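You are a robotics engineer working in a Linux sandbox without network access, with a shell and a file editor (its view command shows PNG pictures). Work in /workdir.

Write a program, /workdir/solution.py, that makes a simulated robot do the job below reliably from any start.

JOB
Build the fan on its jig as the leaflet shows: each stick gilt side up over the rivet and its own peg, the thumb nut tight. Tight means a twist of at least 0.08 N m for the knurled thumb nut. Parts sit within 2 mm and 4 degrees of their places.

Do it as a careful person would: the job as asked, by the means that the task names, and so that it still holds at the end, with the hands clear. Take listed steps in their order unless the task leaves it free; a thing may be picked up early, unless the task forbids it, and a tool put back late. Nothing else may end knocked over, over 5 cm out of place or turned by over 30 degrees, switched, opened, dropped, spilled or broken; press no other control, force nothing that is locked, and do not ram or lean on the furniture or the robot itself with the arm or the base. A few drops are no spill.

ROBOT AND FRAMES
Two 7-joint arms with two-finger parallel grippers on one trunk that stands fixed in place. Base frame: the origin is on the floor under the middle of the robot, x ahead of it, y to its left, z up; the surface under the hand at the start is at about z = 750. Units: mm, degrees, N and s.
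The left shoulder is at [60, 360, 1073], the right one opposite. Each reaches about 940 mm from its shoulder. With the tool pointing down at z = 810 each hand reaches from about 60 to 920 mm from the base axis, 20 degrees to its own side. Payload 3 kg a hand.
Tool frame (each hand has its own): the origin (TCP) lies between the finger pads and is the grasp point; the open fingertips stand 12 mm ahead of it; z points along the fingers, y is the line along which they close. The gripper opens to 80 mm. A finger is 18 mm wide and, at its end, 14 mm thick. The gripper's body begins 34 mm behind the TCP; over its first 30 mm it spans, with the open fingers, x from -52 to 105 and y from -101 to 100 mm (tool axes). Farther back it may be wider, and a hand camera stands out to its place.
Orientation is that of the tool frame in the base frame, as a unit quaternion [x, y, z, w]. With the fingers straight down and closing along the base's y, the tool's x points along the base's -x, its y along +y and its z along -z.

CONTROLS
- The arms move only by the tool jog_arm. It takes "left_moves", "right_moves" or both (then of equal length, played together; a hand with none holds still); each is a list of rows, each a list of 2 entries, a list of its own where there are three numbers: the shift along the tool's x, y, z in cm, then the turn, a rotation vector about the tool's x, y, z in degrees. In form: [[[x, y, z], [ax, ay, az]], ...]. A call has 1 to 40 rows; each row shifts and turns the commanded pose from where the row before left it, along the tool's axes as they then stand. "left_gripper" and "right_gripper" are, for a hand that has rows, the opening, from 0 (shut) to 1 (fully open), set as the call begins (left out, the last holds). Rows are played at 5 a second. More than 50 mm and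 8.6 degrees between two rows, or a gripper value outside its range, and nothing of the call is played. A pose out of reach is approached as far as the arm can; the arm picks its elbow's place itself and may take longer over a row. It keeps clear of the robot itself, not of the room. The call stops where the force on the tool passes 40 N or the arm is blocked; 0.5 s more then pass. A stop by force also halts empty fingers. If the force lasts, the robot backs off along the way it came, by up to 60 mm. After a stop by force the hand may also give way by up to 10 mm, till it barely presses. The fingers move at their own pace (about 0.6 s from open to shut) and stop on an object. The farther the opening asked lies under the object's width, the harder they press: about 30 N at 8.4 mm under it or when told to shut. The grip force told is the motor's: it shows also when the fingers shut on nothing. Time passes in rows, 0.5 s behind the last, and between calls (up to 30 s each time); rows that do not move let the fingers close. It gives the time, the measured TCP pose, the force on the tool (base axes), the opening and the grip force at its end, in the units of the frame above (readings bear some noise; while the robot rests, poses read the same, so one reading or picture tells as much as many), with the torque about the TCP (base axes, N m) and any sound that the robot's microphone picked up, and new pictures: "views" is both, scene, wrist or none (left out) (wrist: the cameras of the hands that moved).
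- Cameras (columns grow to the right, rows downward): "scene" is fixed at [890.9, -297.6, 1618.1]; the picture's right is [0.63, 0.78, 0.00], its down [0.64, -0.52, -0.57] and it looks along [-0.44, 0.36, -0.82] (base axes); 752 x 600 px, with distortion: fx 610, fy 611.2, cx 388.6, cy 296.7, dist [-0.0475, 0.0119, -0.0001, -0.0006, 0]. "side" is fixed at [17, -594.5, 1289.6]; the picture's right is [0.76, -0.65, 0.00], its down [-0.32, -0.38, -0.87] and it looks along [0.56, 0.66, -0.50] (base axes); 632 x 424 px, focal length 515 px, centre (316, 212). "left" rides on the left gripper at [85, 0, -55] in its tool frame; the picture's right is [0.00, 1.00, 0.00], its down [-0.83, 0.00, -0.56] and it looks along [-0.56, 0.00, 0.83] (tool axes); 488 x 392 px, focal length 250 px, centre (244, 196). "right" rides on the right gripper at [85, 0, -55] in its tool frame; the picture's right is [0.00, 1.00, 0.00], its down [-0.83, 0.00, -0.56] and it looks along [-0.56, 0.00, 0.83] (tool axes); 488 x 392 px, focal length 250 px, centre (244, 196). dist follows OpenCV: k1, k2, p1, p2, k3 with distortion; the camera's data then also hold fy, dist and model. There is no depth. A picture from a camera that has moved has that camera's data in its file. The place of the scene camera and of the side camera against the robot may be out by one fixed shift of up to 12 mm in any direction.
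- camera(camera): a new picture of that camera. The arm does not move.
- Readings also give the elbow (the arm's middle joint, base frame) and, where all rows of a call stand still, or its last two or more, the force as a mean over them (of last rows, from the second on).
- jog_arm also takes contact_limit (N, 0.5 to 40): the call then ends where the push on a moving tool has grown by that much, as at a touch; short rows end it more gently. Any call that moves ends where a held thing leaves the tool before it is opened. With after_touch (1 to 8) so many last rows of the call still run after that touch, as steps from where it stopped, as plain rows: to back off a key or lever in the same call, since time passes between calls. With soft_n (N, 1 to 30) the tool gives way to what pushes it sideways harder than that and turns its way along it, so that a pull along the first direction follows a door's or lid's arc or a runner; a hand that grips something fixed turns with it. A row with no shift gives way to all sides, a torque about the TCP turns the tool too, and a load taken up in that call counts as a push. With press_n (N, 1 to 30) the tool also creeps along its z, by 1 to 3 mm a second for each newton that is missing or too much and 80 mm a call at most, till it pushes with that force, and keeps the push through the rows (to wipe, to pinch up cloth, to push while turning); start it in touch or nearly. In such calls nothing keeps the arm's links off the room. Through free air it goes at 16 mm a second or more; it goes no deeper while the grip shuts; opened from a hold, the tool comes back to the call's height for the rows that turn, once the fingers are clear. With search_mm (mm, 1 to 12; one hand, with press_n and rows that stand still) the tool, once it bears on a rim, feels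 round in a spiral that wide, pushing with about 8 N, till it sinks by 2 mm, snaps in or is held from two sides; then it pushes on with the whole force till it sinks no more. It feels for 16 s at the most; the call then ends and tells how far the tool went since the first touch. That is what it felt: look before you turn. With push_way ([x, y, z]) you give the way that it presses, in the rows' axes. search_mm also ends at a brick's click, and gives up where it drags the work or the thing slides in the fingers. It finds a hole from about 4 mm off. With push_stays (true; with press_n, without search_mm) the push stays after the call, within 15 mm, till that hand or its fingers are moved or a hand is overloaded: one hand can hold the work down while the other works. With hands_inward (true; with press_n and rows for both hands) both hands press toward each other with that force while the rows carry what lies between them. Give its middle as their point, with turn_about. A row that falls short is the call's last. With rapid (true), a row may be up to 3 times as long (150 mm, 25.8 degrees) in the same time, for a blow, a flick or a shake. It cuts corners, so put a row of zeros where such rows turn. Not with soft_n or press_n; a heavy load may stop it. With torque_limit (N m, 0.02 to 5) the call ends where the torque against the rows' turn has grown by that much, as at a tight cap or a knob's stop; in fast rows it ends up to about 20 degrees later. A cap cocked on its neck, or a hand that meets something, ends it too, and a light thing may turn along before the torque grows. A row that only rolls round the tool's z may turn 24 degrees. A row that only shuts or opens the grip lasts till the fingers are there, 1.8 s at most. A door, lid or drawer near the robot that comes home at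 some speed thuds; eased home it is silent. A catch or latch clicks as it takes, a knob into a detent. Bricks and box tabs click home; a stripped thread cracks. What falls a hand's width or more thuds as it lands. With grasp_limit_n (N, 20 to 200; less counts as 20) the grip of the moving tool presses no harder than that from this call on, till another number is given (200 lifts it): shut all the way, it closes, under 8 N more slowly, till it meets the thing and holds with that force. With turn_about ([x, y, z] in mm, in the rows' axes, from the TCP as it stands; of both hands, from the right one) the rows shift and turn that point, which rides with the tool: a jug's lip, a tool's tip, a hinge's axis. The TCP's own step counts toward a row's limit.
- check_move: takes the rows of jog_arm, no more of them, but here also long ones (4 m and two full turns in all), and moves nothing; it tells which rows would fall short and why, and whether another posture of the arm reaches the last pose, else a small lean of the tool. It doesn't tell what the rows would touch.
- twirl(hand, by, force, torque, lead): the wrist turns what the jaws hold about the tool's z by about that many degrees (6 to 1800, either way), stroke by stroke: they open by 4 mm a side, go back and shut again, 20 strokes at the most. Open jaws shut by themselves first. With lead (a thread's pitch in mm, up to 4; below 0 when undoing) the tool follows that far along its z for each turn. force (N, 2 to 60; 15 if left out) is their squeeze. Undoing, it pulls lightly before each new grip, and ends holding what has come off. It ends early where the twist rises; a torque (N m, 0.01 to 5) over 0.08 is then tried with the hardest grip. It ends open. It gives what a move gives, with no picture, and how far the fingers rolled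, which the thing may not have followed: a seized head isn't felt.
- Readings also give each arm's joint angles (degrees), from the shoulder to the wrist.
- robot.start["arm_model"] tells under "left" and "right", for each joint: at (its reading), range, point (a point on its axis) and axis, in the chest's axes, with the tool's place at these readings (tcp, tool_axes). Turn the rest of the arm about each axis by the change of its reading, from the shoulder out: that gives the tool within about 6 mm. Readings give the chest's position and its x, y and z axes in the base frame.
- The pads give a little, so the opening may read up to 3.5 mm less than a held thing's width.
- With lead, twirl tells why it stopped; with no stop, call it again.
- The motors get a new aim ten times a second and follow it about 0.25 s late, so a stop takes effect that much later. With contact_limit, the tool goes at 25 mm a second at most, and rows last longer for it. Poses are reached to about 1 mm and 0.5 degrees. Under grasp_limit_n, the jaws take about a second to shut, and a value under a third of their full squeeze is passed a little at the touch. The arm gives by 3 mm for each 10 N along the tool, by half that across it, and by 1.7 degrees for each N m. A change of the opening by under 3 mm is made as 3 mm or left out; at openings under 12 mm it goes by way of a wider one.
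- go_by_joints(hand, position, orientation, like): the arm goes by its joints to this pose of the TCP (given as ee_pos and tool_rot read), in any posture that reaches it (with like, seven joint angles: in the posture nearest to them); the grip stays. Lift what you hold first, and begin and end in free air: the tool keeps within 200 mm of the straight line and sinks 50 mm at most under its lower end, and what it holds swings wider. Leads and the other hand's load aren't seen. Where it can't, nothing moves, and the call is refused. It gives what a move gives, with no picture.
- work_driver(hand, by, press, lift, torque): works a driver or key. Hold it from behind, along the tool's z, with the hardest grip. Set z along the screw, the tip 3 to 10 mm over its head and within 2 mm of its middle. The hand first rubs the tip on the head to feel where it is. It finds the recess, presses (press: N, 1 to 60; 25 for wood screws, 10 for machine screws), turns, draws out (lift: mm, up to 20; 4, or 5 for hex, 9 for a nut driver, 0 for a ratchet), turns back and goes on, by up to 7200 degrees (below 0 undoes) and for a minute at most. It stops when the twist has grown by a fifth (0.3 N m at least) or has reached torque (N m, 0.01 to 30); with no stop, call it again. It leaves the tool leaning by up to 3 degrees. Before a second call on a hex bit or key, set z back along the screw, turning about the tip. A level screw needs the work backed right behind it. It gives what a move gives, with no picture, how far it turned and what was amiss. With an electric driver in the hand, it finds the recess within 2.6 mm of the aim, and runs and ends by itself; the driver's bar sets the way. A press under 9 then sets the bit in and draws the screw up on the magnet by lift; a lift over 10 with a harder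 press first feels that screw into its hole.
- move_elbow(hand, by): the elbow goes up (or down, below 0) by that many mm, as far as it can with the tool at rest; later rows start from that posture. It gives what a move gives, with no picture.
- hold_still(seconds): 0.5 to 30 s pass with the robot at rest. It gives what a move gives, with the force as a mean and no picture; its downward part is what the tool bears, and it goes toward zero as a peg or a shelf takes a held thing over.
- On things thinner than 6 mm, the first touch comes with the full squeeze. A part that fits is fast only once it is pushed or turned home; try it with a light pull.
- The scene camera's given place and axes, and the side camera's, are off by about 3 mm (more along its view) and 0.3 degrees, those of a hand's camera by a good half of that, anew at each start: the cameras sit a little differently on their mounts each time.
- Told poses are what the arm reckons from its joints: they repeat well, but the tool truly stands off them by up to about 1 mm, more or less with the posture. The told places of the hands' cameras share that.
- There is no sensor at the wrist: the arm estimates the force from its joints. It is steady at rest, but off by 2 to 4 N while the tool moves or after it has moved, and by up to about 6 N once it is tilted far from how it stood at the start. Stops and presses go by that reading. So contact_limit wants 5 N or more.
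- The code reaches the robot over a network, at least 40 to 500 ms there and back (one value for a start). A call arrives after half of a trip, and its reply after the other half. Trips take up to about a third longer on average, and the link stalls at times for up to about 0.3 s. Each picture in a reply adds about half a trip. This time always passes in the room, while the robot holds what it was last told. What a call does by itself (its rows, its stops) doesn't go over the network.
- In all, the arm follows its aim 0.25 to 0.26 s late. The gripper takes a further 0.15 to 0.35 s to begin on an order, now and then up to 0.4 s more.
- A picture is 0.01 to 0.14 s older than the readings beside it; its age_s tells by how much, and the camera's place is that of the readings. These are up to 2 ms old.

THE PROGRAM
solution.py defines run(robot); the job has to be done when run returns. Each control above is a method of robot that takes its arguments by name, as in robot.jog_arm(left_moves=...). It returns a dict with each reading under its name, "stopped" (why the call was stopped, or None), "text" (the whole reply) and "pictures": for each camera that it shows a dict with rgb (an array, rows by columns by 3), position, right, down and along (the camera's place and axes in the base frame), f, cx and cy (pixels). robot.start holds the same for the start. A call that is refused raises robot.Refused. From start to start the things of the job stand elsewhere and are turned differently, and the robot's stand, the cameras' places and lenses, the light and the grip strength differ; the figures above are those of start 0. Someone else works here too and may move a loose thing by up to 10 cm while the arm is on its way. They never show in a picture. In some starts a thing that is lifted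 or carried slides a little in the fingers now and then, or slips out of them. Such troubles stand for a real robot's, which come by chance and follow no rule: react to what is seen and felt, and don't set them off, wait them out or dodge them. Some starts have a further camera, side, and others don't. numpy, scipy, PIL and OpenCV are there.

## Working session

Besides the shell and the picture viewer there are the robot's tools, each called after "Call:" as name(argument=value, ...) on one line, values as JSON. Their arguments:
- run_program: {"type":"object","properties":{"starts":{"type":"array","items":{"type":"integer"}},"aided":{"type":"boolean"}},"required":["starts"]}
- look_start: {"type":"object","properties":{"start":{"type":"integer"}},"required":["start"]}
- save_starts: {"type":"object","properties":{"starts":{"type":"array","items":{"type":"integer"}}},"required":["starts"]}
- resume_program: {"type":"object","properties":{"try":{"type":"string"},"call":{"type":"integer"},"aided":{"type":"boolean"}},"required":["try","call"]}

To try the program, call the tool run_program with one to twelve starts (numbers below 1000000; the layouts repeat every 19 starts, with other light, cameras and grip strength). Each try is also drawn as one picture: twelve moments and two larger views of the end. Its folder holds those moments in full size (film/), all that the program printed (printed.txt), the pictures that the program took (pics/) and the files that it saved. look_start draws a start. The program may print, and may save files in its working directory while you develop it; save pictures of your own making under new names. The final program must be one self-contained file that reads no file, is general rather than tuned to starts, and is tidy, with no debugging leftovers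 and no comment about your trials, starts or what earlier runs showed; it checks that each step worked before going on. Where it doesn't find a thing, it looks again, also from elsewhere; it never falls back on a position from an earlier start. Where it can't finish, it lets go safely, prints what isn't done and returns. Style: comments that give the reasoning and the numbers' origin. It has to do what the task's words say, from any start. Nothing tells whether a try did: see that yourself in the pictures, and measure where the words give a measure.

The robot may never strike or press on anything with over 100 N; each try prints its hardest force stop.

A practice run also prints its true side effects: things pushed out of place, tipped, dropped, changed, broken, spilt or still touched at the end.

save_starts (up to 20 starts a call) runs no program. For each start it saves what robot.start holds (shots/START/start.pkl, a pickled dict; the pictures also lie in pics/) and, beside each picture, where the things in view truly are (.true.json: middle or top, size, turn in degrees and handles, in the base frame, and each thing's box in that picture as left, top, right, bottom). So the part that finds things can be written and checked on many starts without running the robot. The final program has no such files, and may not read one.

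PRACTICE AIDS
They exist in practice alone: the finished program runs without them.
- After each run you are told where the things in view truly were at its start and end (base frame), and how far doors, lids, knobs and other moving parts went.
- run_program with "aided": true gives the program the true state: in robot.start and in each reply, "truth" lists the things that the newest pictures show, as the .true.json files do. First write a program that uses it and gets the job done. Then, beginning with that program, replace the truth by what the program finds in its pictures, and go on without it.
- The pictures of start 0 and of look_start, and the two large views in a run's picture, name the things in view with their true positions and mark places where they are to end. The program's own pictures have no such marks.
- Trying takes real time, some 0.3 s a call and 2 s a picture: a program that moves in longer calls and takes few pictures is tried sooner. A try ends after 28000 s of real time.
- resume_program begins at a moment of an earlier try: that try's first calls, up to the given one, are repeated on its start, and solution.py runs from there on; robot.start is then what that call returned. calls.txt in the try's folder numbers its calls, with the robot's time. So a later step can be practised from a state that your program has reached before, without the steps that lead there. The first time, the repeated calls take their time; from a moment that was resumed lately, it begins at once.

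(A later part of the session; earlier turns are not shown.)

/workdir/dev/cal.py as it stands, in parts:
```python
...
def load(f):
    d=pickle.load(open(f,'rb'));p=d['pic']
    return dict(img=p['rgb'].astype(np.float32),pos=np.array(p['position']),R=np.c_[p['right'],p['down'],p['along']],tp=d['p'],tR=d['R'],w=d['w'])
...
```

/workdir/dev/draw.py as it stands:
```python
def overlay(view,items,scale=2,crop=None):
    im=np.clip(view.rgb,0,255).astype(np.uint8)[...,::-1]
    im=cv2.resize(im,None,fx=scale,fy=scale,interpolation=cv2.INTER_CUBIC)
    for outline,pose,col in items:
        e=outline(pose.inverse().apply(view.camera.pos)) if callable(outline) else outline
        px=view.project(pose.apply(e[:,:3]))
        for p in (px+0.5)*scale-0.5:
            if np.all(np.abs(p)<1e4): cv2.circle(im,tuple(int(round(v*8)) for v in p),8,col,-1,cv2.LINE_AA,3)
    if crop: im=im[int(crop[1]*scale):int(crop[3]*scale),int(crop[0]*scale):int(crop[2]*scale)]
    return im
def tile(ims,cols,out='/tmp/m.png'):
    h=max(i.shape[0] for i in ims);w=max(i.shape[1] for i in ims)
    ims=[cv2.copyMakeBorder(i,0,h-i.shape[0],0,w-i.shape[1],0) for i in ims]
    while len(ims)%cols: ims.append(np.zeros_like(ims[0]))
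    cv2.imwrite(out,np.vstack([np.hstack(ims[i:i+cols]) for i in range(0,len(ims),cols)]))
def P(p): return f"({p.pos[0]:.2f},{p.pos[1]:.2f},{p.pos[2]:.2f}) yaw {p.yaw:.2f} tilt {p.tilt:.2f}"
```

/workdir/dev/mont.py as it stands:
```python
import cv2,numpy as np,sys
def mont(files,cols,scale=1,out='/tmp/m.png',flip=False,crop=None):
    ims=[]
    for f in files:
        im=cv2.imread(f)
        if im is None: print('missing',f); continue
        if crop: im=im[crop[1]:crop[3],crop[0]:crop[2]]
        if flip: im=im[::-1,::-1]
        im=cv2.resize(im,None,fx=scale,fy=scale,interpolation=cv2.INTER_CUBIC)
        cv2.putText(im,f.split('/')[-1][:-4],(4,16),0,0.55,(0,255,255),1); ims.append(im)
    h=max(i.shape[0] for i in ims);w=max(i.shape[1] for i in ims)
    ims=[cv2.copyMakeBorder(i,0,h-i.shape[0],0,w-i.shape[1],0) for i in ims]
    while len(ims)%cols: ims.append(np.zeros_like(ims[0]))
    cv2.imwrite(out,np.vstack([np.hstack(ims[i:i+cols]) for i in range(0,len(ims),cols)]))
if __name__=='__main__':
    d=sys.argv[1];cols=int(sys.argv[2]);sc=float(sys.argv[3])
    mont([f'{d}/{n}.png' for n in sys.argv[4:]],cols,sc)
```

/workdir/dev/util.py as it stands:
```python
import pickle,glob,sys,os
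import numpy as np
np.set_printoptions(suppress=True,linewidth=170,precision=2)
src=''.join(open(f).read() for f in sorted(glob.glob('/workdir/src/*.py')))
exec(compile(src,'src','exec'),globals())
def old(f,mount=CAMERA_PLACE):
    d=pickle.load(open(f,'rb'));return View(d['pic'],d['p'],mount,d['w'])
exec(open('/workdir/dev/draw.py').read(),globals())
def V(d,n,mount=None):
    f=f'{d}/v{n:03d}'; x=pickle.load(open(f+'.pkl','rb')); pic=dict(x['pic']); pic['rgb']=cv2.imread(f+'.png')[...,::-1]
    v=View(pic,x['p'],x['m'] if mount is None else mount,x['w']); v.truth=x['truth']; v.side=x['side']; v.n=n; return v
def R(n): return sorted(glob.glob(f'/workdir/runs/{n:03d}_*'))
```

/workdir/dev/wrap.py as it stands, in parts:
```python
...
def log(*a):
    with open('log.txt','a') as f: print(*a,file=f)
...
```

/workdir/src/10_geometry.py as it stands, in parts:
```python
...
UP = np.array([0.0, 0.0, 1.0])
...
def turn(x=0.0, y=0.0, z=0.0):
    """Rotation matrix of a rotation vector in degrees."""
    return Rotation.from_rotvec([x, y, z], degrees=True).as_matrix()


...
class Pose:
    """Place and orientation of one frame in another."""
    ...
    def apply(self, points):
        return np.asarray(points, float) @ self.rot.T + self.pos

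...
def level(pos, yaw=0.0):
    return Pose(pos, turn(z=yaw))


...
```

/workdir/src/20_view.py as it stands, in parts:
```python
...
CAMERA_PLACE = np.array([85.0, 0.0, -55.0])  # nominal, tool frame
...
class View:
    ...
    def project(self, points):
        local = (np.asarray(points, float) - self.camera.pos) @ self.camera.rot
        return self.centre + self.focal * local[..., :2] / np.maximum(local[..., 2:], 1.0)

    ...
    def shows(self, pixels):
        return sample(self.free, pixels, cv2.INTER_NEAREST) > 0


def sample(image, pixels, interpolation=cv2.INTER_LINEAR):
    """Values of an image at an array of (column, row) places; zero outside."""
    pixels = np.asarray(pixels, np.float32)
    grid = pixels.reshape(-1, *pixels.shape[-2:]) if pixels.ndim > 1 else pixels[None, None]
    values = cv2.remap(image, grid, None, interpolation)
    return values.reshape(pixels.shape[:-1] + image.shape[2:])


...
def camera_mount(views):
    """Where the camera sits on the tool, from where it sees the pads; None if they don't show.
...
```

```bash
cd /workdir; cat > /tmp/a.py <<'EOF'
exec(open('/workdir/dev/util.py').read())
dirs=R(17)+R(18)+R(19)
ims=[]
for d in dirs:
    v=V(d,7); t=[x for x in pickle.load(open(d+'/v007.pkl','rb'))['truth'] if 'leaflet' in x['name']][0]
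    # rectify the panel
    c=np.array(t['centre'],float); yaw=t['yaw']+90
    ax=turn(z=yaw); u=-ax[:,1]; w=ax[:,0]*math.sin(math.radians(27))+UP*math.cos(math.radians(27))
    a,b=np.meshgrid(np.arange(-200,200,1.1),np.arange(20,-160,-1.1))
    pts=c+a[...,None]*u+b[...,None]*w
    im=sample(v.rgb,v.project(pts)); im=np.clip(im*200/np.percentile(im,90),0,255).astype(np.uint8)[...,::-1].copy()
    cv2.putText(im,d.split('start')[1],(3,14),0,.5,(0,0,255),1); ims.append(im)
tile(ims,4)
print(t)
EOF
python3 /tmp/a.py
```

```text
{'name': 'fan leaflet', 'centre': [785.0, 191.0, 883.0], 'size': [420.0, 193.0, 265.0], 'yaw': -94.0, 'tilt': 0, 'foot_top_z': [750.0, 1015.0]}
```

View /tmp/m.png

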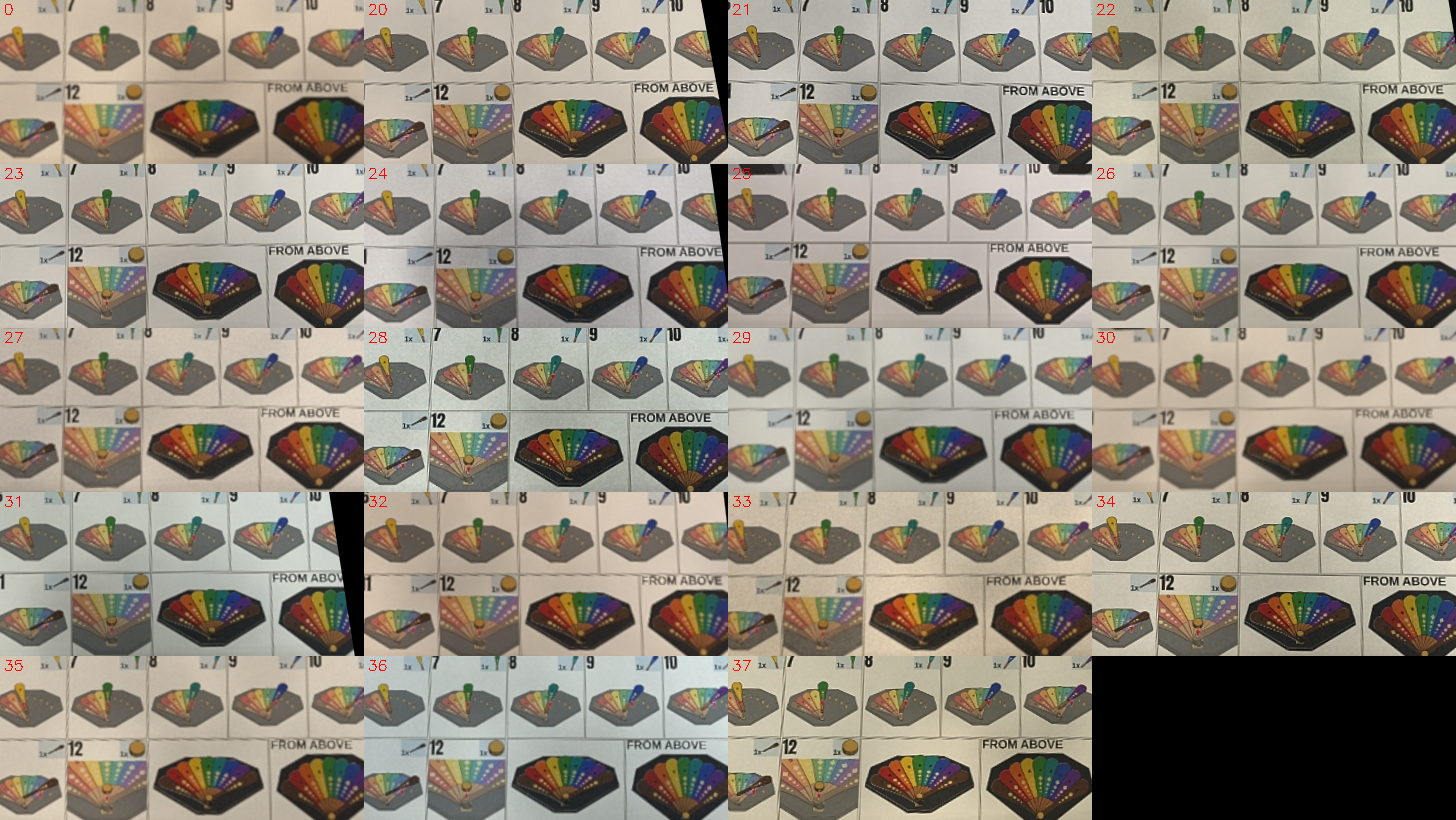

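```bash
cd /workdir; cat > /tmp/a.py <<'EOF'
exec(open('/workdir/dev/util.py').read())
dirs=R(17)+R(18)+R(19)
ims=[]
for d in dirs:
    im=cv2.imread(d+'/v005.png')[40:300].copy()
    im=cv2.resize(im,None,fx=.8,fy=.8,interpolation=cv2.INTER_AREA)
    cv2.putText(im,d.split('start')[1],(3,14),0,.5,(0,0,255),1); ims.append(im)
tile(ims,4)
EOF
python3 /tmp/a.py
```

```text
(no output)
```

View /tmp/m.png

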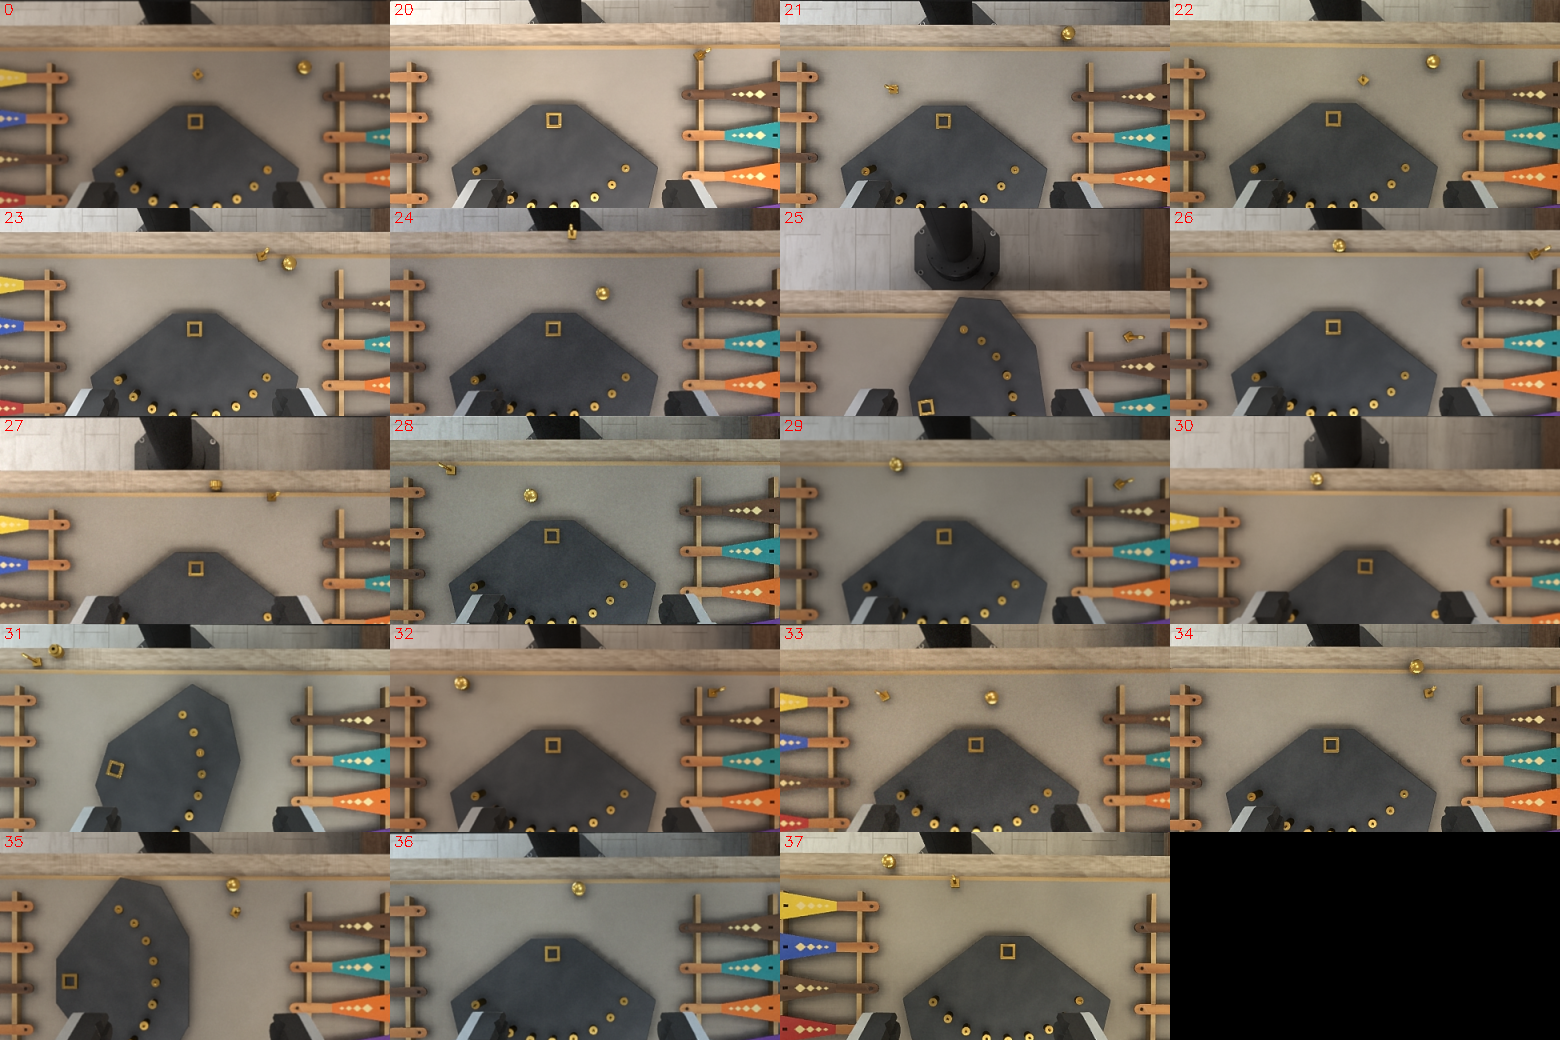

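```bash
cd /workdir; cat > /tmp/a.py <<'EOF'
exec(open('/workdir/dev/util.py').read())
import collections,json
dirs=R(17)+R(18)+R(19)
S=collections.defaultdict(list)
def chroma(v):
    l=np.log(cv2.GaussianBlur(v.rgb,(0,0),0.8)+8)
    c=np.dstack([l[...,0]-l[...,1],l[...,2]-l[...,1],l[...,1]])
    return c-np.median(c[v.free>0],axis=0)
for d in dirs:
    for n in range(1,7):
        v=V(d,n); c=chroma(v)
        def add(k,pts):
            px=v.project(np.array(pts,float)); ok=v.shows(px)
            if ok.all(): S[k].append(np.median(sample(c,px),axis=0))
        for t in v.truth:
            nm=t['name']; cen=np.array(t['centre'])
            if 'stick' in nm:
                st=level((*cen[:2],771),t['yaw'])@Pose((-81.5,0,0))
                add(nm,st.apply([(x,y,0) for x in (148,155,162) for y in (-8,0,8)]))
                add('shank' if 'guard' not in nm else 'gshank',st.apply([(x,0,0) for x in (30,35,40,45)]))
                add('gilt',st.apply([(111,0,0)]*2))
            elif 'nut' in nm: add(nm,[cen+(x,y,3) for x in (-5,0,5) for y in (-5,0,5)])
            elif 'rivet' in nm: add(nm,[cen+(x,y,-12) for x in (-4,0,4) for y in (-4,0,4)])
            elif 'jig' in nm: add('plate',[cen+(x,y,-9) for x in (-5,0,5) for y in (-5,0,5)])
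            elif 'board' in nm:
                for y in (-200,200): add('felt',[cen+(x,y,0) for x in (-100,-50,0,50,150)])
                for y in (-300,-100,100,300): add('frame',[cen+(-177,y+k,0) for k in (-20,0,20)]); add('table',[cen+(-200,y+k,-9) for k in (-20,0,20)])
                for y in (-235,235): add('rail',[cen+(k,y,9) for k in (-145,-150,-140)])
for k,a in S.items():
    a=np.array(a); hue=np.degrees(np.arctan2(a[:,1],a[:,0])); print(f'{k:18s}',len(a),'min',a.min(0),'med',np.median(a,0),'max',a.max(0),'hue',np.percentile(hue,[0,50,100]).round())
EOF
python3 /tmp/a.py; python3 dev/mont.py runs/018_start27 2 1.6 v004 v005 v006 v001
```

```text
red fan stick      38 min [ 0.86 -0.02 -0.87] med [ 0.91  0.01 -0.73] max [ 1.    0.03 -0.63] hue [-1.  1.  2.]
shank              382 min [ 0.19 -0.38 -0.31] med [ 0.29 -0.31 -0.08] max [ 0.36 -0.17  0.24] hue [-55. -47. -36.]
gilt               416 min [-0.28 -0.4  -0.35] med [ 0.03 -0.22  0.4 ] max [0.34 0.42 0.67] hue [-174.  -82.   64.]
green fan stick    37 min [-0.66 -0.6  -0.11] med [-0.64 -0.57 -0.01] max [-0.52 -0.49  0.06] hue [-140. -138. -136.]
blue fan stick     38 min [-0.39  0.58 -0.5 ] med [-0.34  0.68 -0.36] max [-0.23  0.71 -0.18] hue [112. 117. 119.]
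fan guard stick    60 min [ 0.1  -0.17 -0.6 ] med [ 0.19 -0.11 -0.45] max [ 0.25 -0.01 -0.31] hue [-35. -30.  -6.]
gshank             111 min [ 0.13 -0.18 -0.71] med [ 0.2  -0.11 -0.53] max [ 0.25 -0.04 -0.2 ] hue [-38. -29. -16.]
felt               97 min [-0.03 -0.06 -0.19] med [ 0.01 -0.01 -0.04] max [0.06 0.04 0.15] hue [-108.  -38.  173.]
yellow fan stick   22 min [ 0.08 -1.12  0.17] med [ 0.11 -1.03  0.3 ] max [ 0.15 -0.85  0.36] hue [-85. -84. -82.]
frame              138 min [-0.09 -0.29 -0.56] med [ 0.12 -0.21  0.08] max [0.2  0.12 0.37] hue [-68. -60. 133.]
table              145 min [-0.06 -0.13 -0.57] med [ 0.04 -0.05  0.16] max [0.1  0.08 0.42] hue [-111.  -53.  127.]
rail               80 min [ 0.06 -0.3  -0.8 ] med [ 0.13 -0.21  0.03] max [ 0.2  -0.1   0.37] hue [-68. -59. -52.]
orange fan stick   38 min [ 0.41 -0.51 -0.31] med [ 0.49 -0.41 -0.11] max [ 0.52 -0.24  0.01] hue [-45. -40. -30.]
teal fan stick     38 min [-0.97  0.1  -0.23] med [-0.84  0.12  0.06] max [-0.66  0.15  0.17] hue [170. 172. 173.]
purple fan stick   37 min [ 0.14  0.56 -0.58] med [ 0.2   0.65 -0.43] max [ 0.29  0.76 -0.27] hue [69. 73. 77.]
knurled thumb nut  38 min [ 0.05 -0.63 -0.05] med [ 0.11 -0.51  0.15] max [ 0.18 -0.42  0.39] hue [-84. -78. -73.]
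plate              64 min [-0.1   0.07 -0.84] med [-0.07  0.1  -0.59] max [-0.04  0.13 -0.37] hue [115. 124. 134.]
fan rivet          37 min [-0.09 -0.74 -0.41] med [ 0.18 -0.55 -0.11] max [0.29 0.   0.57] hue [-79. -71. 178.]
```

View /tmp/m.png

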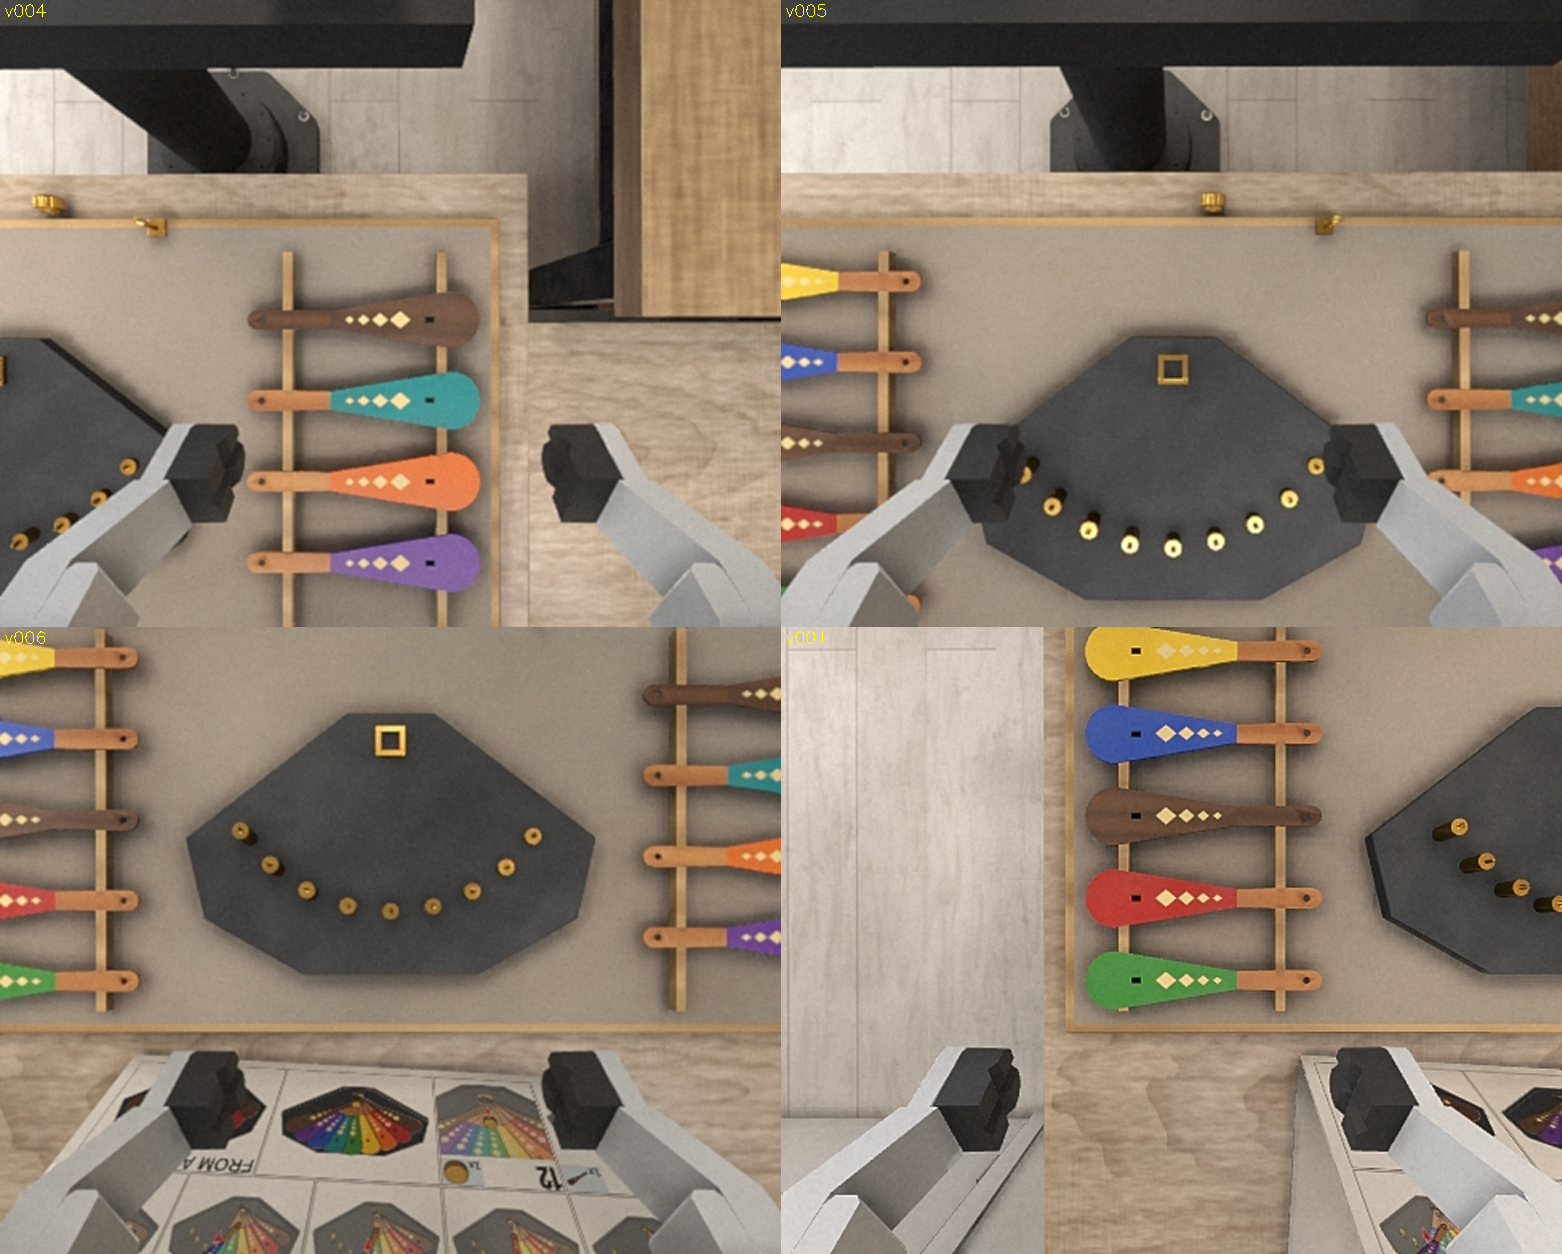

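```bash
cd /workdir; cat > /tmp/a.py <<'EOF'
exec(open('/workdir/dev/util.py').read())
dirs=R(17)+R(18)+R(19)
def load(d):
    out=[]
    for side,ns in (('r',(1,2)),('l',(3,4,5,6))):
        vs=[V(d,n) for n in ns]; m=camera_mount(vs)
        out+=[V(d,n,m if m is not None else CAMERA_PLACE) for n in ns]
        if d is dirs[0] or m is None: print(d,side,m)
    return out
acc={769:[],760:[]}
for d in dirs[:12]:
    vs=load(d); b=[t for v in vs for t in v.truth if 'board' in t['name']][0]
    for z in acc:
        x,y=np.meshgrid(np.arange(-240,240,.5),np.arange(-460,480,.5),indexing='ij')
        pts=np.dstack([x+b['centre'][0],y+b['centre'][1],np.full_like(x,z+1)])
        best=np.full(x.shape,1e9); im=np.zeros(x.shape+(3,),np.float32)
        for v in vs:
            px=v.project(pts); dist=np.where(v.shows(px),np.linalg.norm(pts[...,:2]-v.camera.pos[:2],axis=2),1e9)
            s=sample(v.rgb,px); s*=128/np.median(v.rgb[v.free>0],axis=0)
            m=dist<best; im[m]=s[m]; best=np.minimum(best,dist)
        acc[z].append(im)
for z in acc: acc[z]=np.median(acc[z],axis=0)
cv2.imwrite('/tmp/m.png',cv2.resize(np.clip(acc[769],0,255).astype(np.uint8)[...,::-1],None,fx=.75,fy=.75,interpolation=cv2.INTER_AREA))
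def prof(z,xr=None,yr=None):
    a=acc[z]; c=np.log(a[...,0]+8)-np.log(a[...,2]+8)
    if isinstance(xr,tuple): p=c[int((xr[0]+240)*2):int((xr[1]+240)*2)].mean(0); ax=np.arange(-460,480,.5)
    else: p=c[:,int((yr[0]+460)*2):int((yr[1]+460)*2)].mean(1); ax=np.arange(-240,240,.5)
    g=np.gradient(cv2.GaussianBlur(p[None],(0,0),1.2)[0]); 
    return [(float(ax[i]),round(float(g[i]),3)) for i in range(1,len(g)-1) if abs(g[i])>0.012 and abs(g[i])>=abs(g[i-1]) and abs(g[i])>abs(g[i+1])]
print('rails y',prof(769,xr=(-152,-147))); print('rails y',prof(769,xr=(162,166)))
for y in (-237,237,364,-364): print('rail x',y,[p for p in prof(769,yr=(y-2,y+2)) if abs(p[0])>145])
print('frame x',prof(760,yr=(190,200))); print('frame y',prof(760,xr=(-170,-162)))
EOF
python3 /tmp/a.py
```

```text
/workdir/runs/017_start0 r [ 85.04   0.48 -53.49]
/workdir/runs/017_start0 l [ 84.44   0.03 -53.75]
rails y [(-421.0, 0.03), (-405.5, 0.033), (-399.0, -0.03), (-397.5, -0.029), (-376.5, 0.016), (-375.0, 0.017), (-374.0, 0.017), (-354.5, -0.022), (-241.0, 0.024), (-231.5, -0.016), (229.0, 0.013), (231.0, 0.019), (240.0, -0.027), (355.5, 0.02), (364.0, -0.022), (400.0, 0.04), (406.5, -0.028), (408.0, -0.03), (472.0, 0.023), (475.0, 0.021)]
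rails y [(-422.5, 0.015), (-419.5, 0.016), (-406.0, 0.034), (-397.5, -0.035), (400.5, 0.044), (408.0, -0.054)]
rail x -237 [(-211.0, 0.03), (-176.0, 0.024), (-168.0, -0.035), (-149.0, 0.032), (160.0, -0.029), (171.0, 0.036), (177.5, -0.028), (180.0, -0.029), (203.5, -0.02), (213.0, 0.017)]
rail x 237 [(-226.0, 0.014), (-219.0, 0.013), (-213.0, 0.034), (-211.0, -0.022), (-177.5, 0.023), (-175.0, 0.022), (-168.0, -0.044), (-150.0, 0.032), (160.0, -0.038), (171.0, 0.036), (178.5, -0.023), (236.5, -0.012)]
rail x 364 [(-211.0, 0.016), (-176.0, 0.048), (-169.0, -0.053), (-150.0, 0.023), (159.5, -0.023), (171.0, 0.03), (177.5, -0.022), (180.0, -0.027)]
rail x -364 [(-210.5, 0.028), (-175.0, 0.034), (-168.5, -0.042), (-149.0, 0.098), (-146.5, 0.084), (156.0, 0.027), (160.5, -0.019), (171.5, 0.044), (177.5, -0.027), (180.0, -0.03)]
frame x [(-180.5, 0.025), (-177.5, 0.031), (-172.5, -0.044), (169.5, 0.025), (172.0, 0.042), (177.0, -0.019), (180.5, -0.03), (236.5, -0.017), (238.0, -0.015)]
frame y [(-425.5, 0.031), (-408.0, 0.029), (-401.5, -0.033), (402.0, 0.049), (409.5, -0.046), (474.0, 0.019), (477.0, 0.018)]
```

View /tmp/m.png

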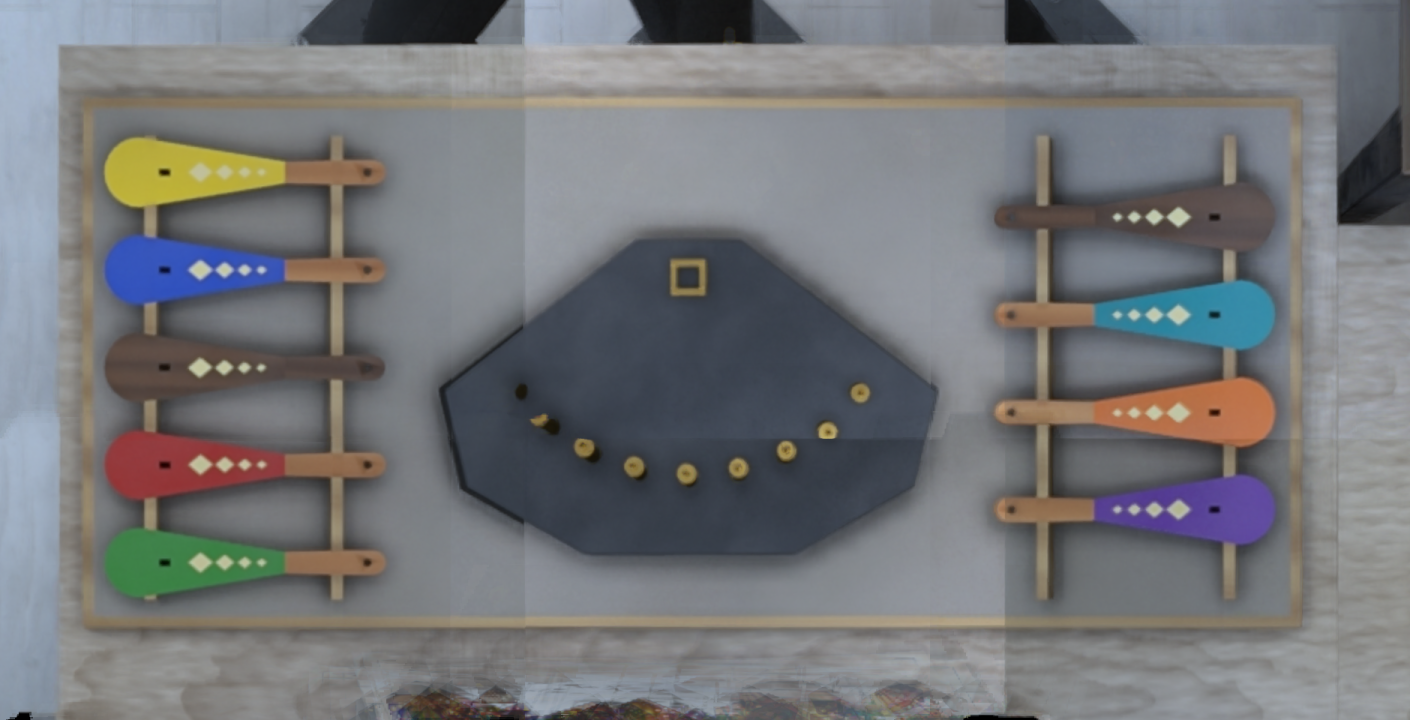

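```bash
cd /workdir; cat dev/e5.py | head -30; cat runs/006_start1/log.txt 2>/dev/null | head -5 | cut -c1-600; grep -h -i -m3 -A3 "check_move\|fall short\|falls short" runs/00[5-7]*/printed.txt | cut -c1-500 | head -20
```

```text
def T(rep,name):
    return [t for t in rep.get('truth',[]) if name in t['name']]
def run(robot):
    L=Arm(robot,'left');Rr=Arm(robot,'right')
    j=np.array(T(robot.start,'jig')[0]['centre']);j[2]=771
    for A,B in ((L,Rr),(Rr,L)):
        sg=1 if A is L else -1
        B.move([450,-420*sg,1080],down(0))
        A.move([450,j[1]+50*sg,980],down(0))
        k=0
        for yaw,pitch,d,off in ((0,-34,250,[-10,0,0]),(0,-34,160,[20,0,0]),(0,0,170,[0,0,0]),(60,0,170,[0,0,0]),(-60,0,170,[0,0,0]),(-100*sg,0,170,[-20,0,0]),(-100*sg,-34,200,[-20,0,0]),(-170*sg,0,170,[-20,0,0])):
            A.look(j+off,d,pitched(yaw,pitch),still=2);A.snap(f'{A.h}_c{k}');k+=1
        A.move([450,j[1],900],down(-90*sg))
        A.move([420,j[1]+190*sg,850],down(0),still=2);A.snap(f'{A.h}_f80')
        A.grip(.5);A.snap(f'{A.h}_f40')
        A.grip(.2);A.snap(f'{A.h}_f16')
        A.grip(1)
        print(A.rep['text'][:0])
    r=robot.check_move(right_moves=A.rows([343,-206,780],down(-90),n=1)+[[[0,0,0],[0,0,-100]],[[0,0,0],[0,0,-100]],[[0,0,0],[0,0,-170]],[[90,0,0],[0,0,0]]])
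    print(r.keys(),r['text'])
dict_keys(['stopped', 'text', 'right hand would fall short', 'truth', 'pictures']) right hand would fall short: row 5 (row 5: the arm would meet the robot's body; short by 378.0 mm and 0.0 degrees; no clear posture reaches the last pose from here)
--
dict_keys(['stopped', 'text', 'right hand would fall short', 'truth', 'pictures']) right hand would fall short: row 5 (row 5: the arm would meet the robot's body; short by 373.0 mm and 0.0 degrees; no clear posture reaches the last pose from here)
--
dict_keys(['stopped', 'text', 'right hand would fall short', 'truth', 'pictures']) right hand would fall short: row 5 (row 5: the arm would meet the robot's body; short by 373.0 mm and 0.0 degrees; no clear posture reaches the last pose from here)
```

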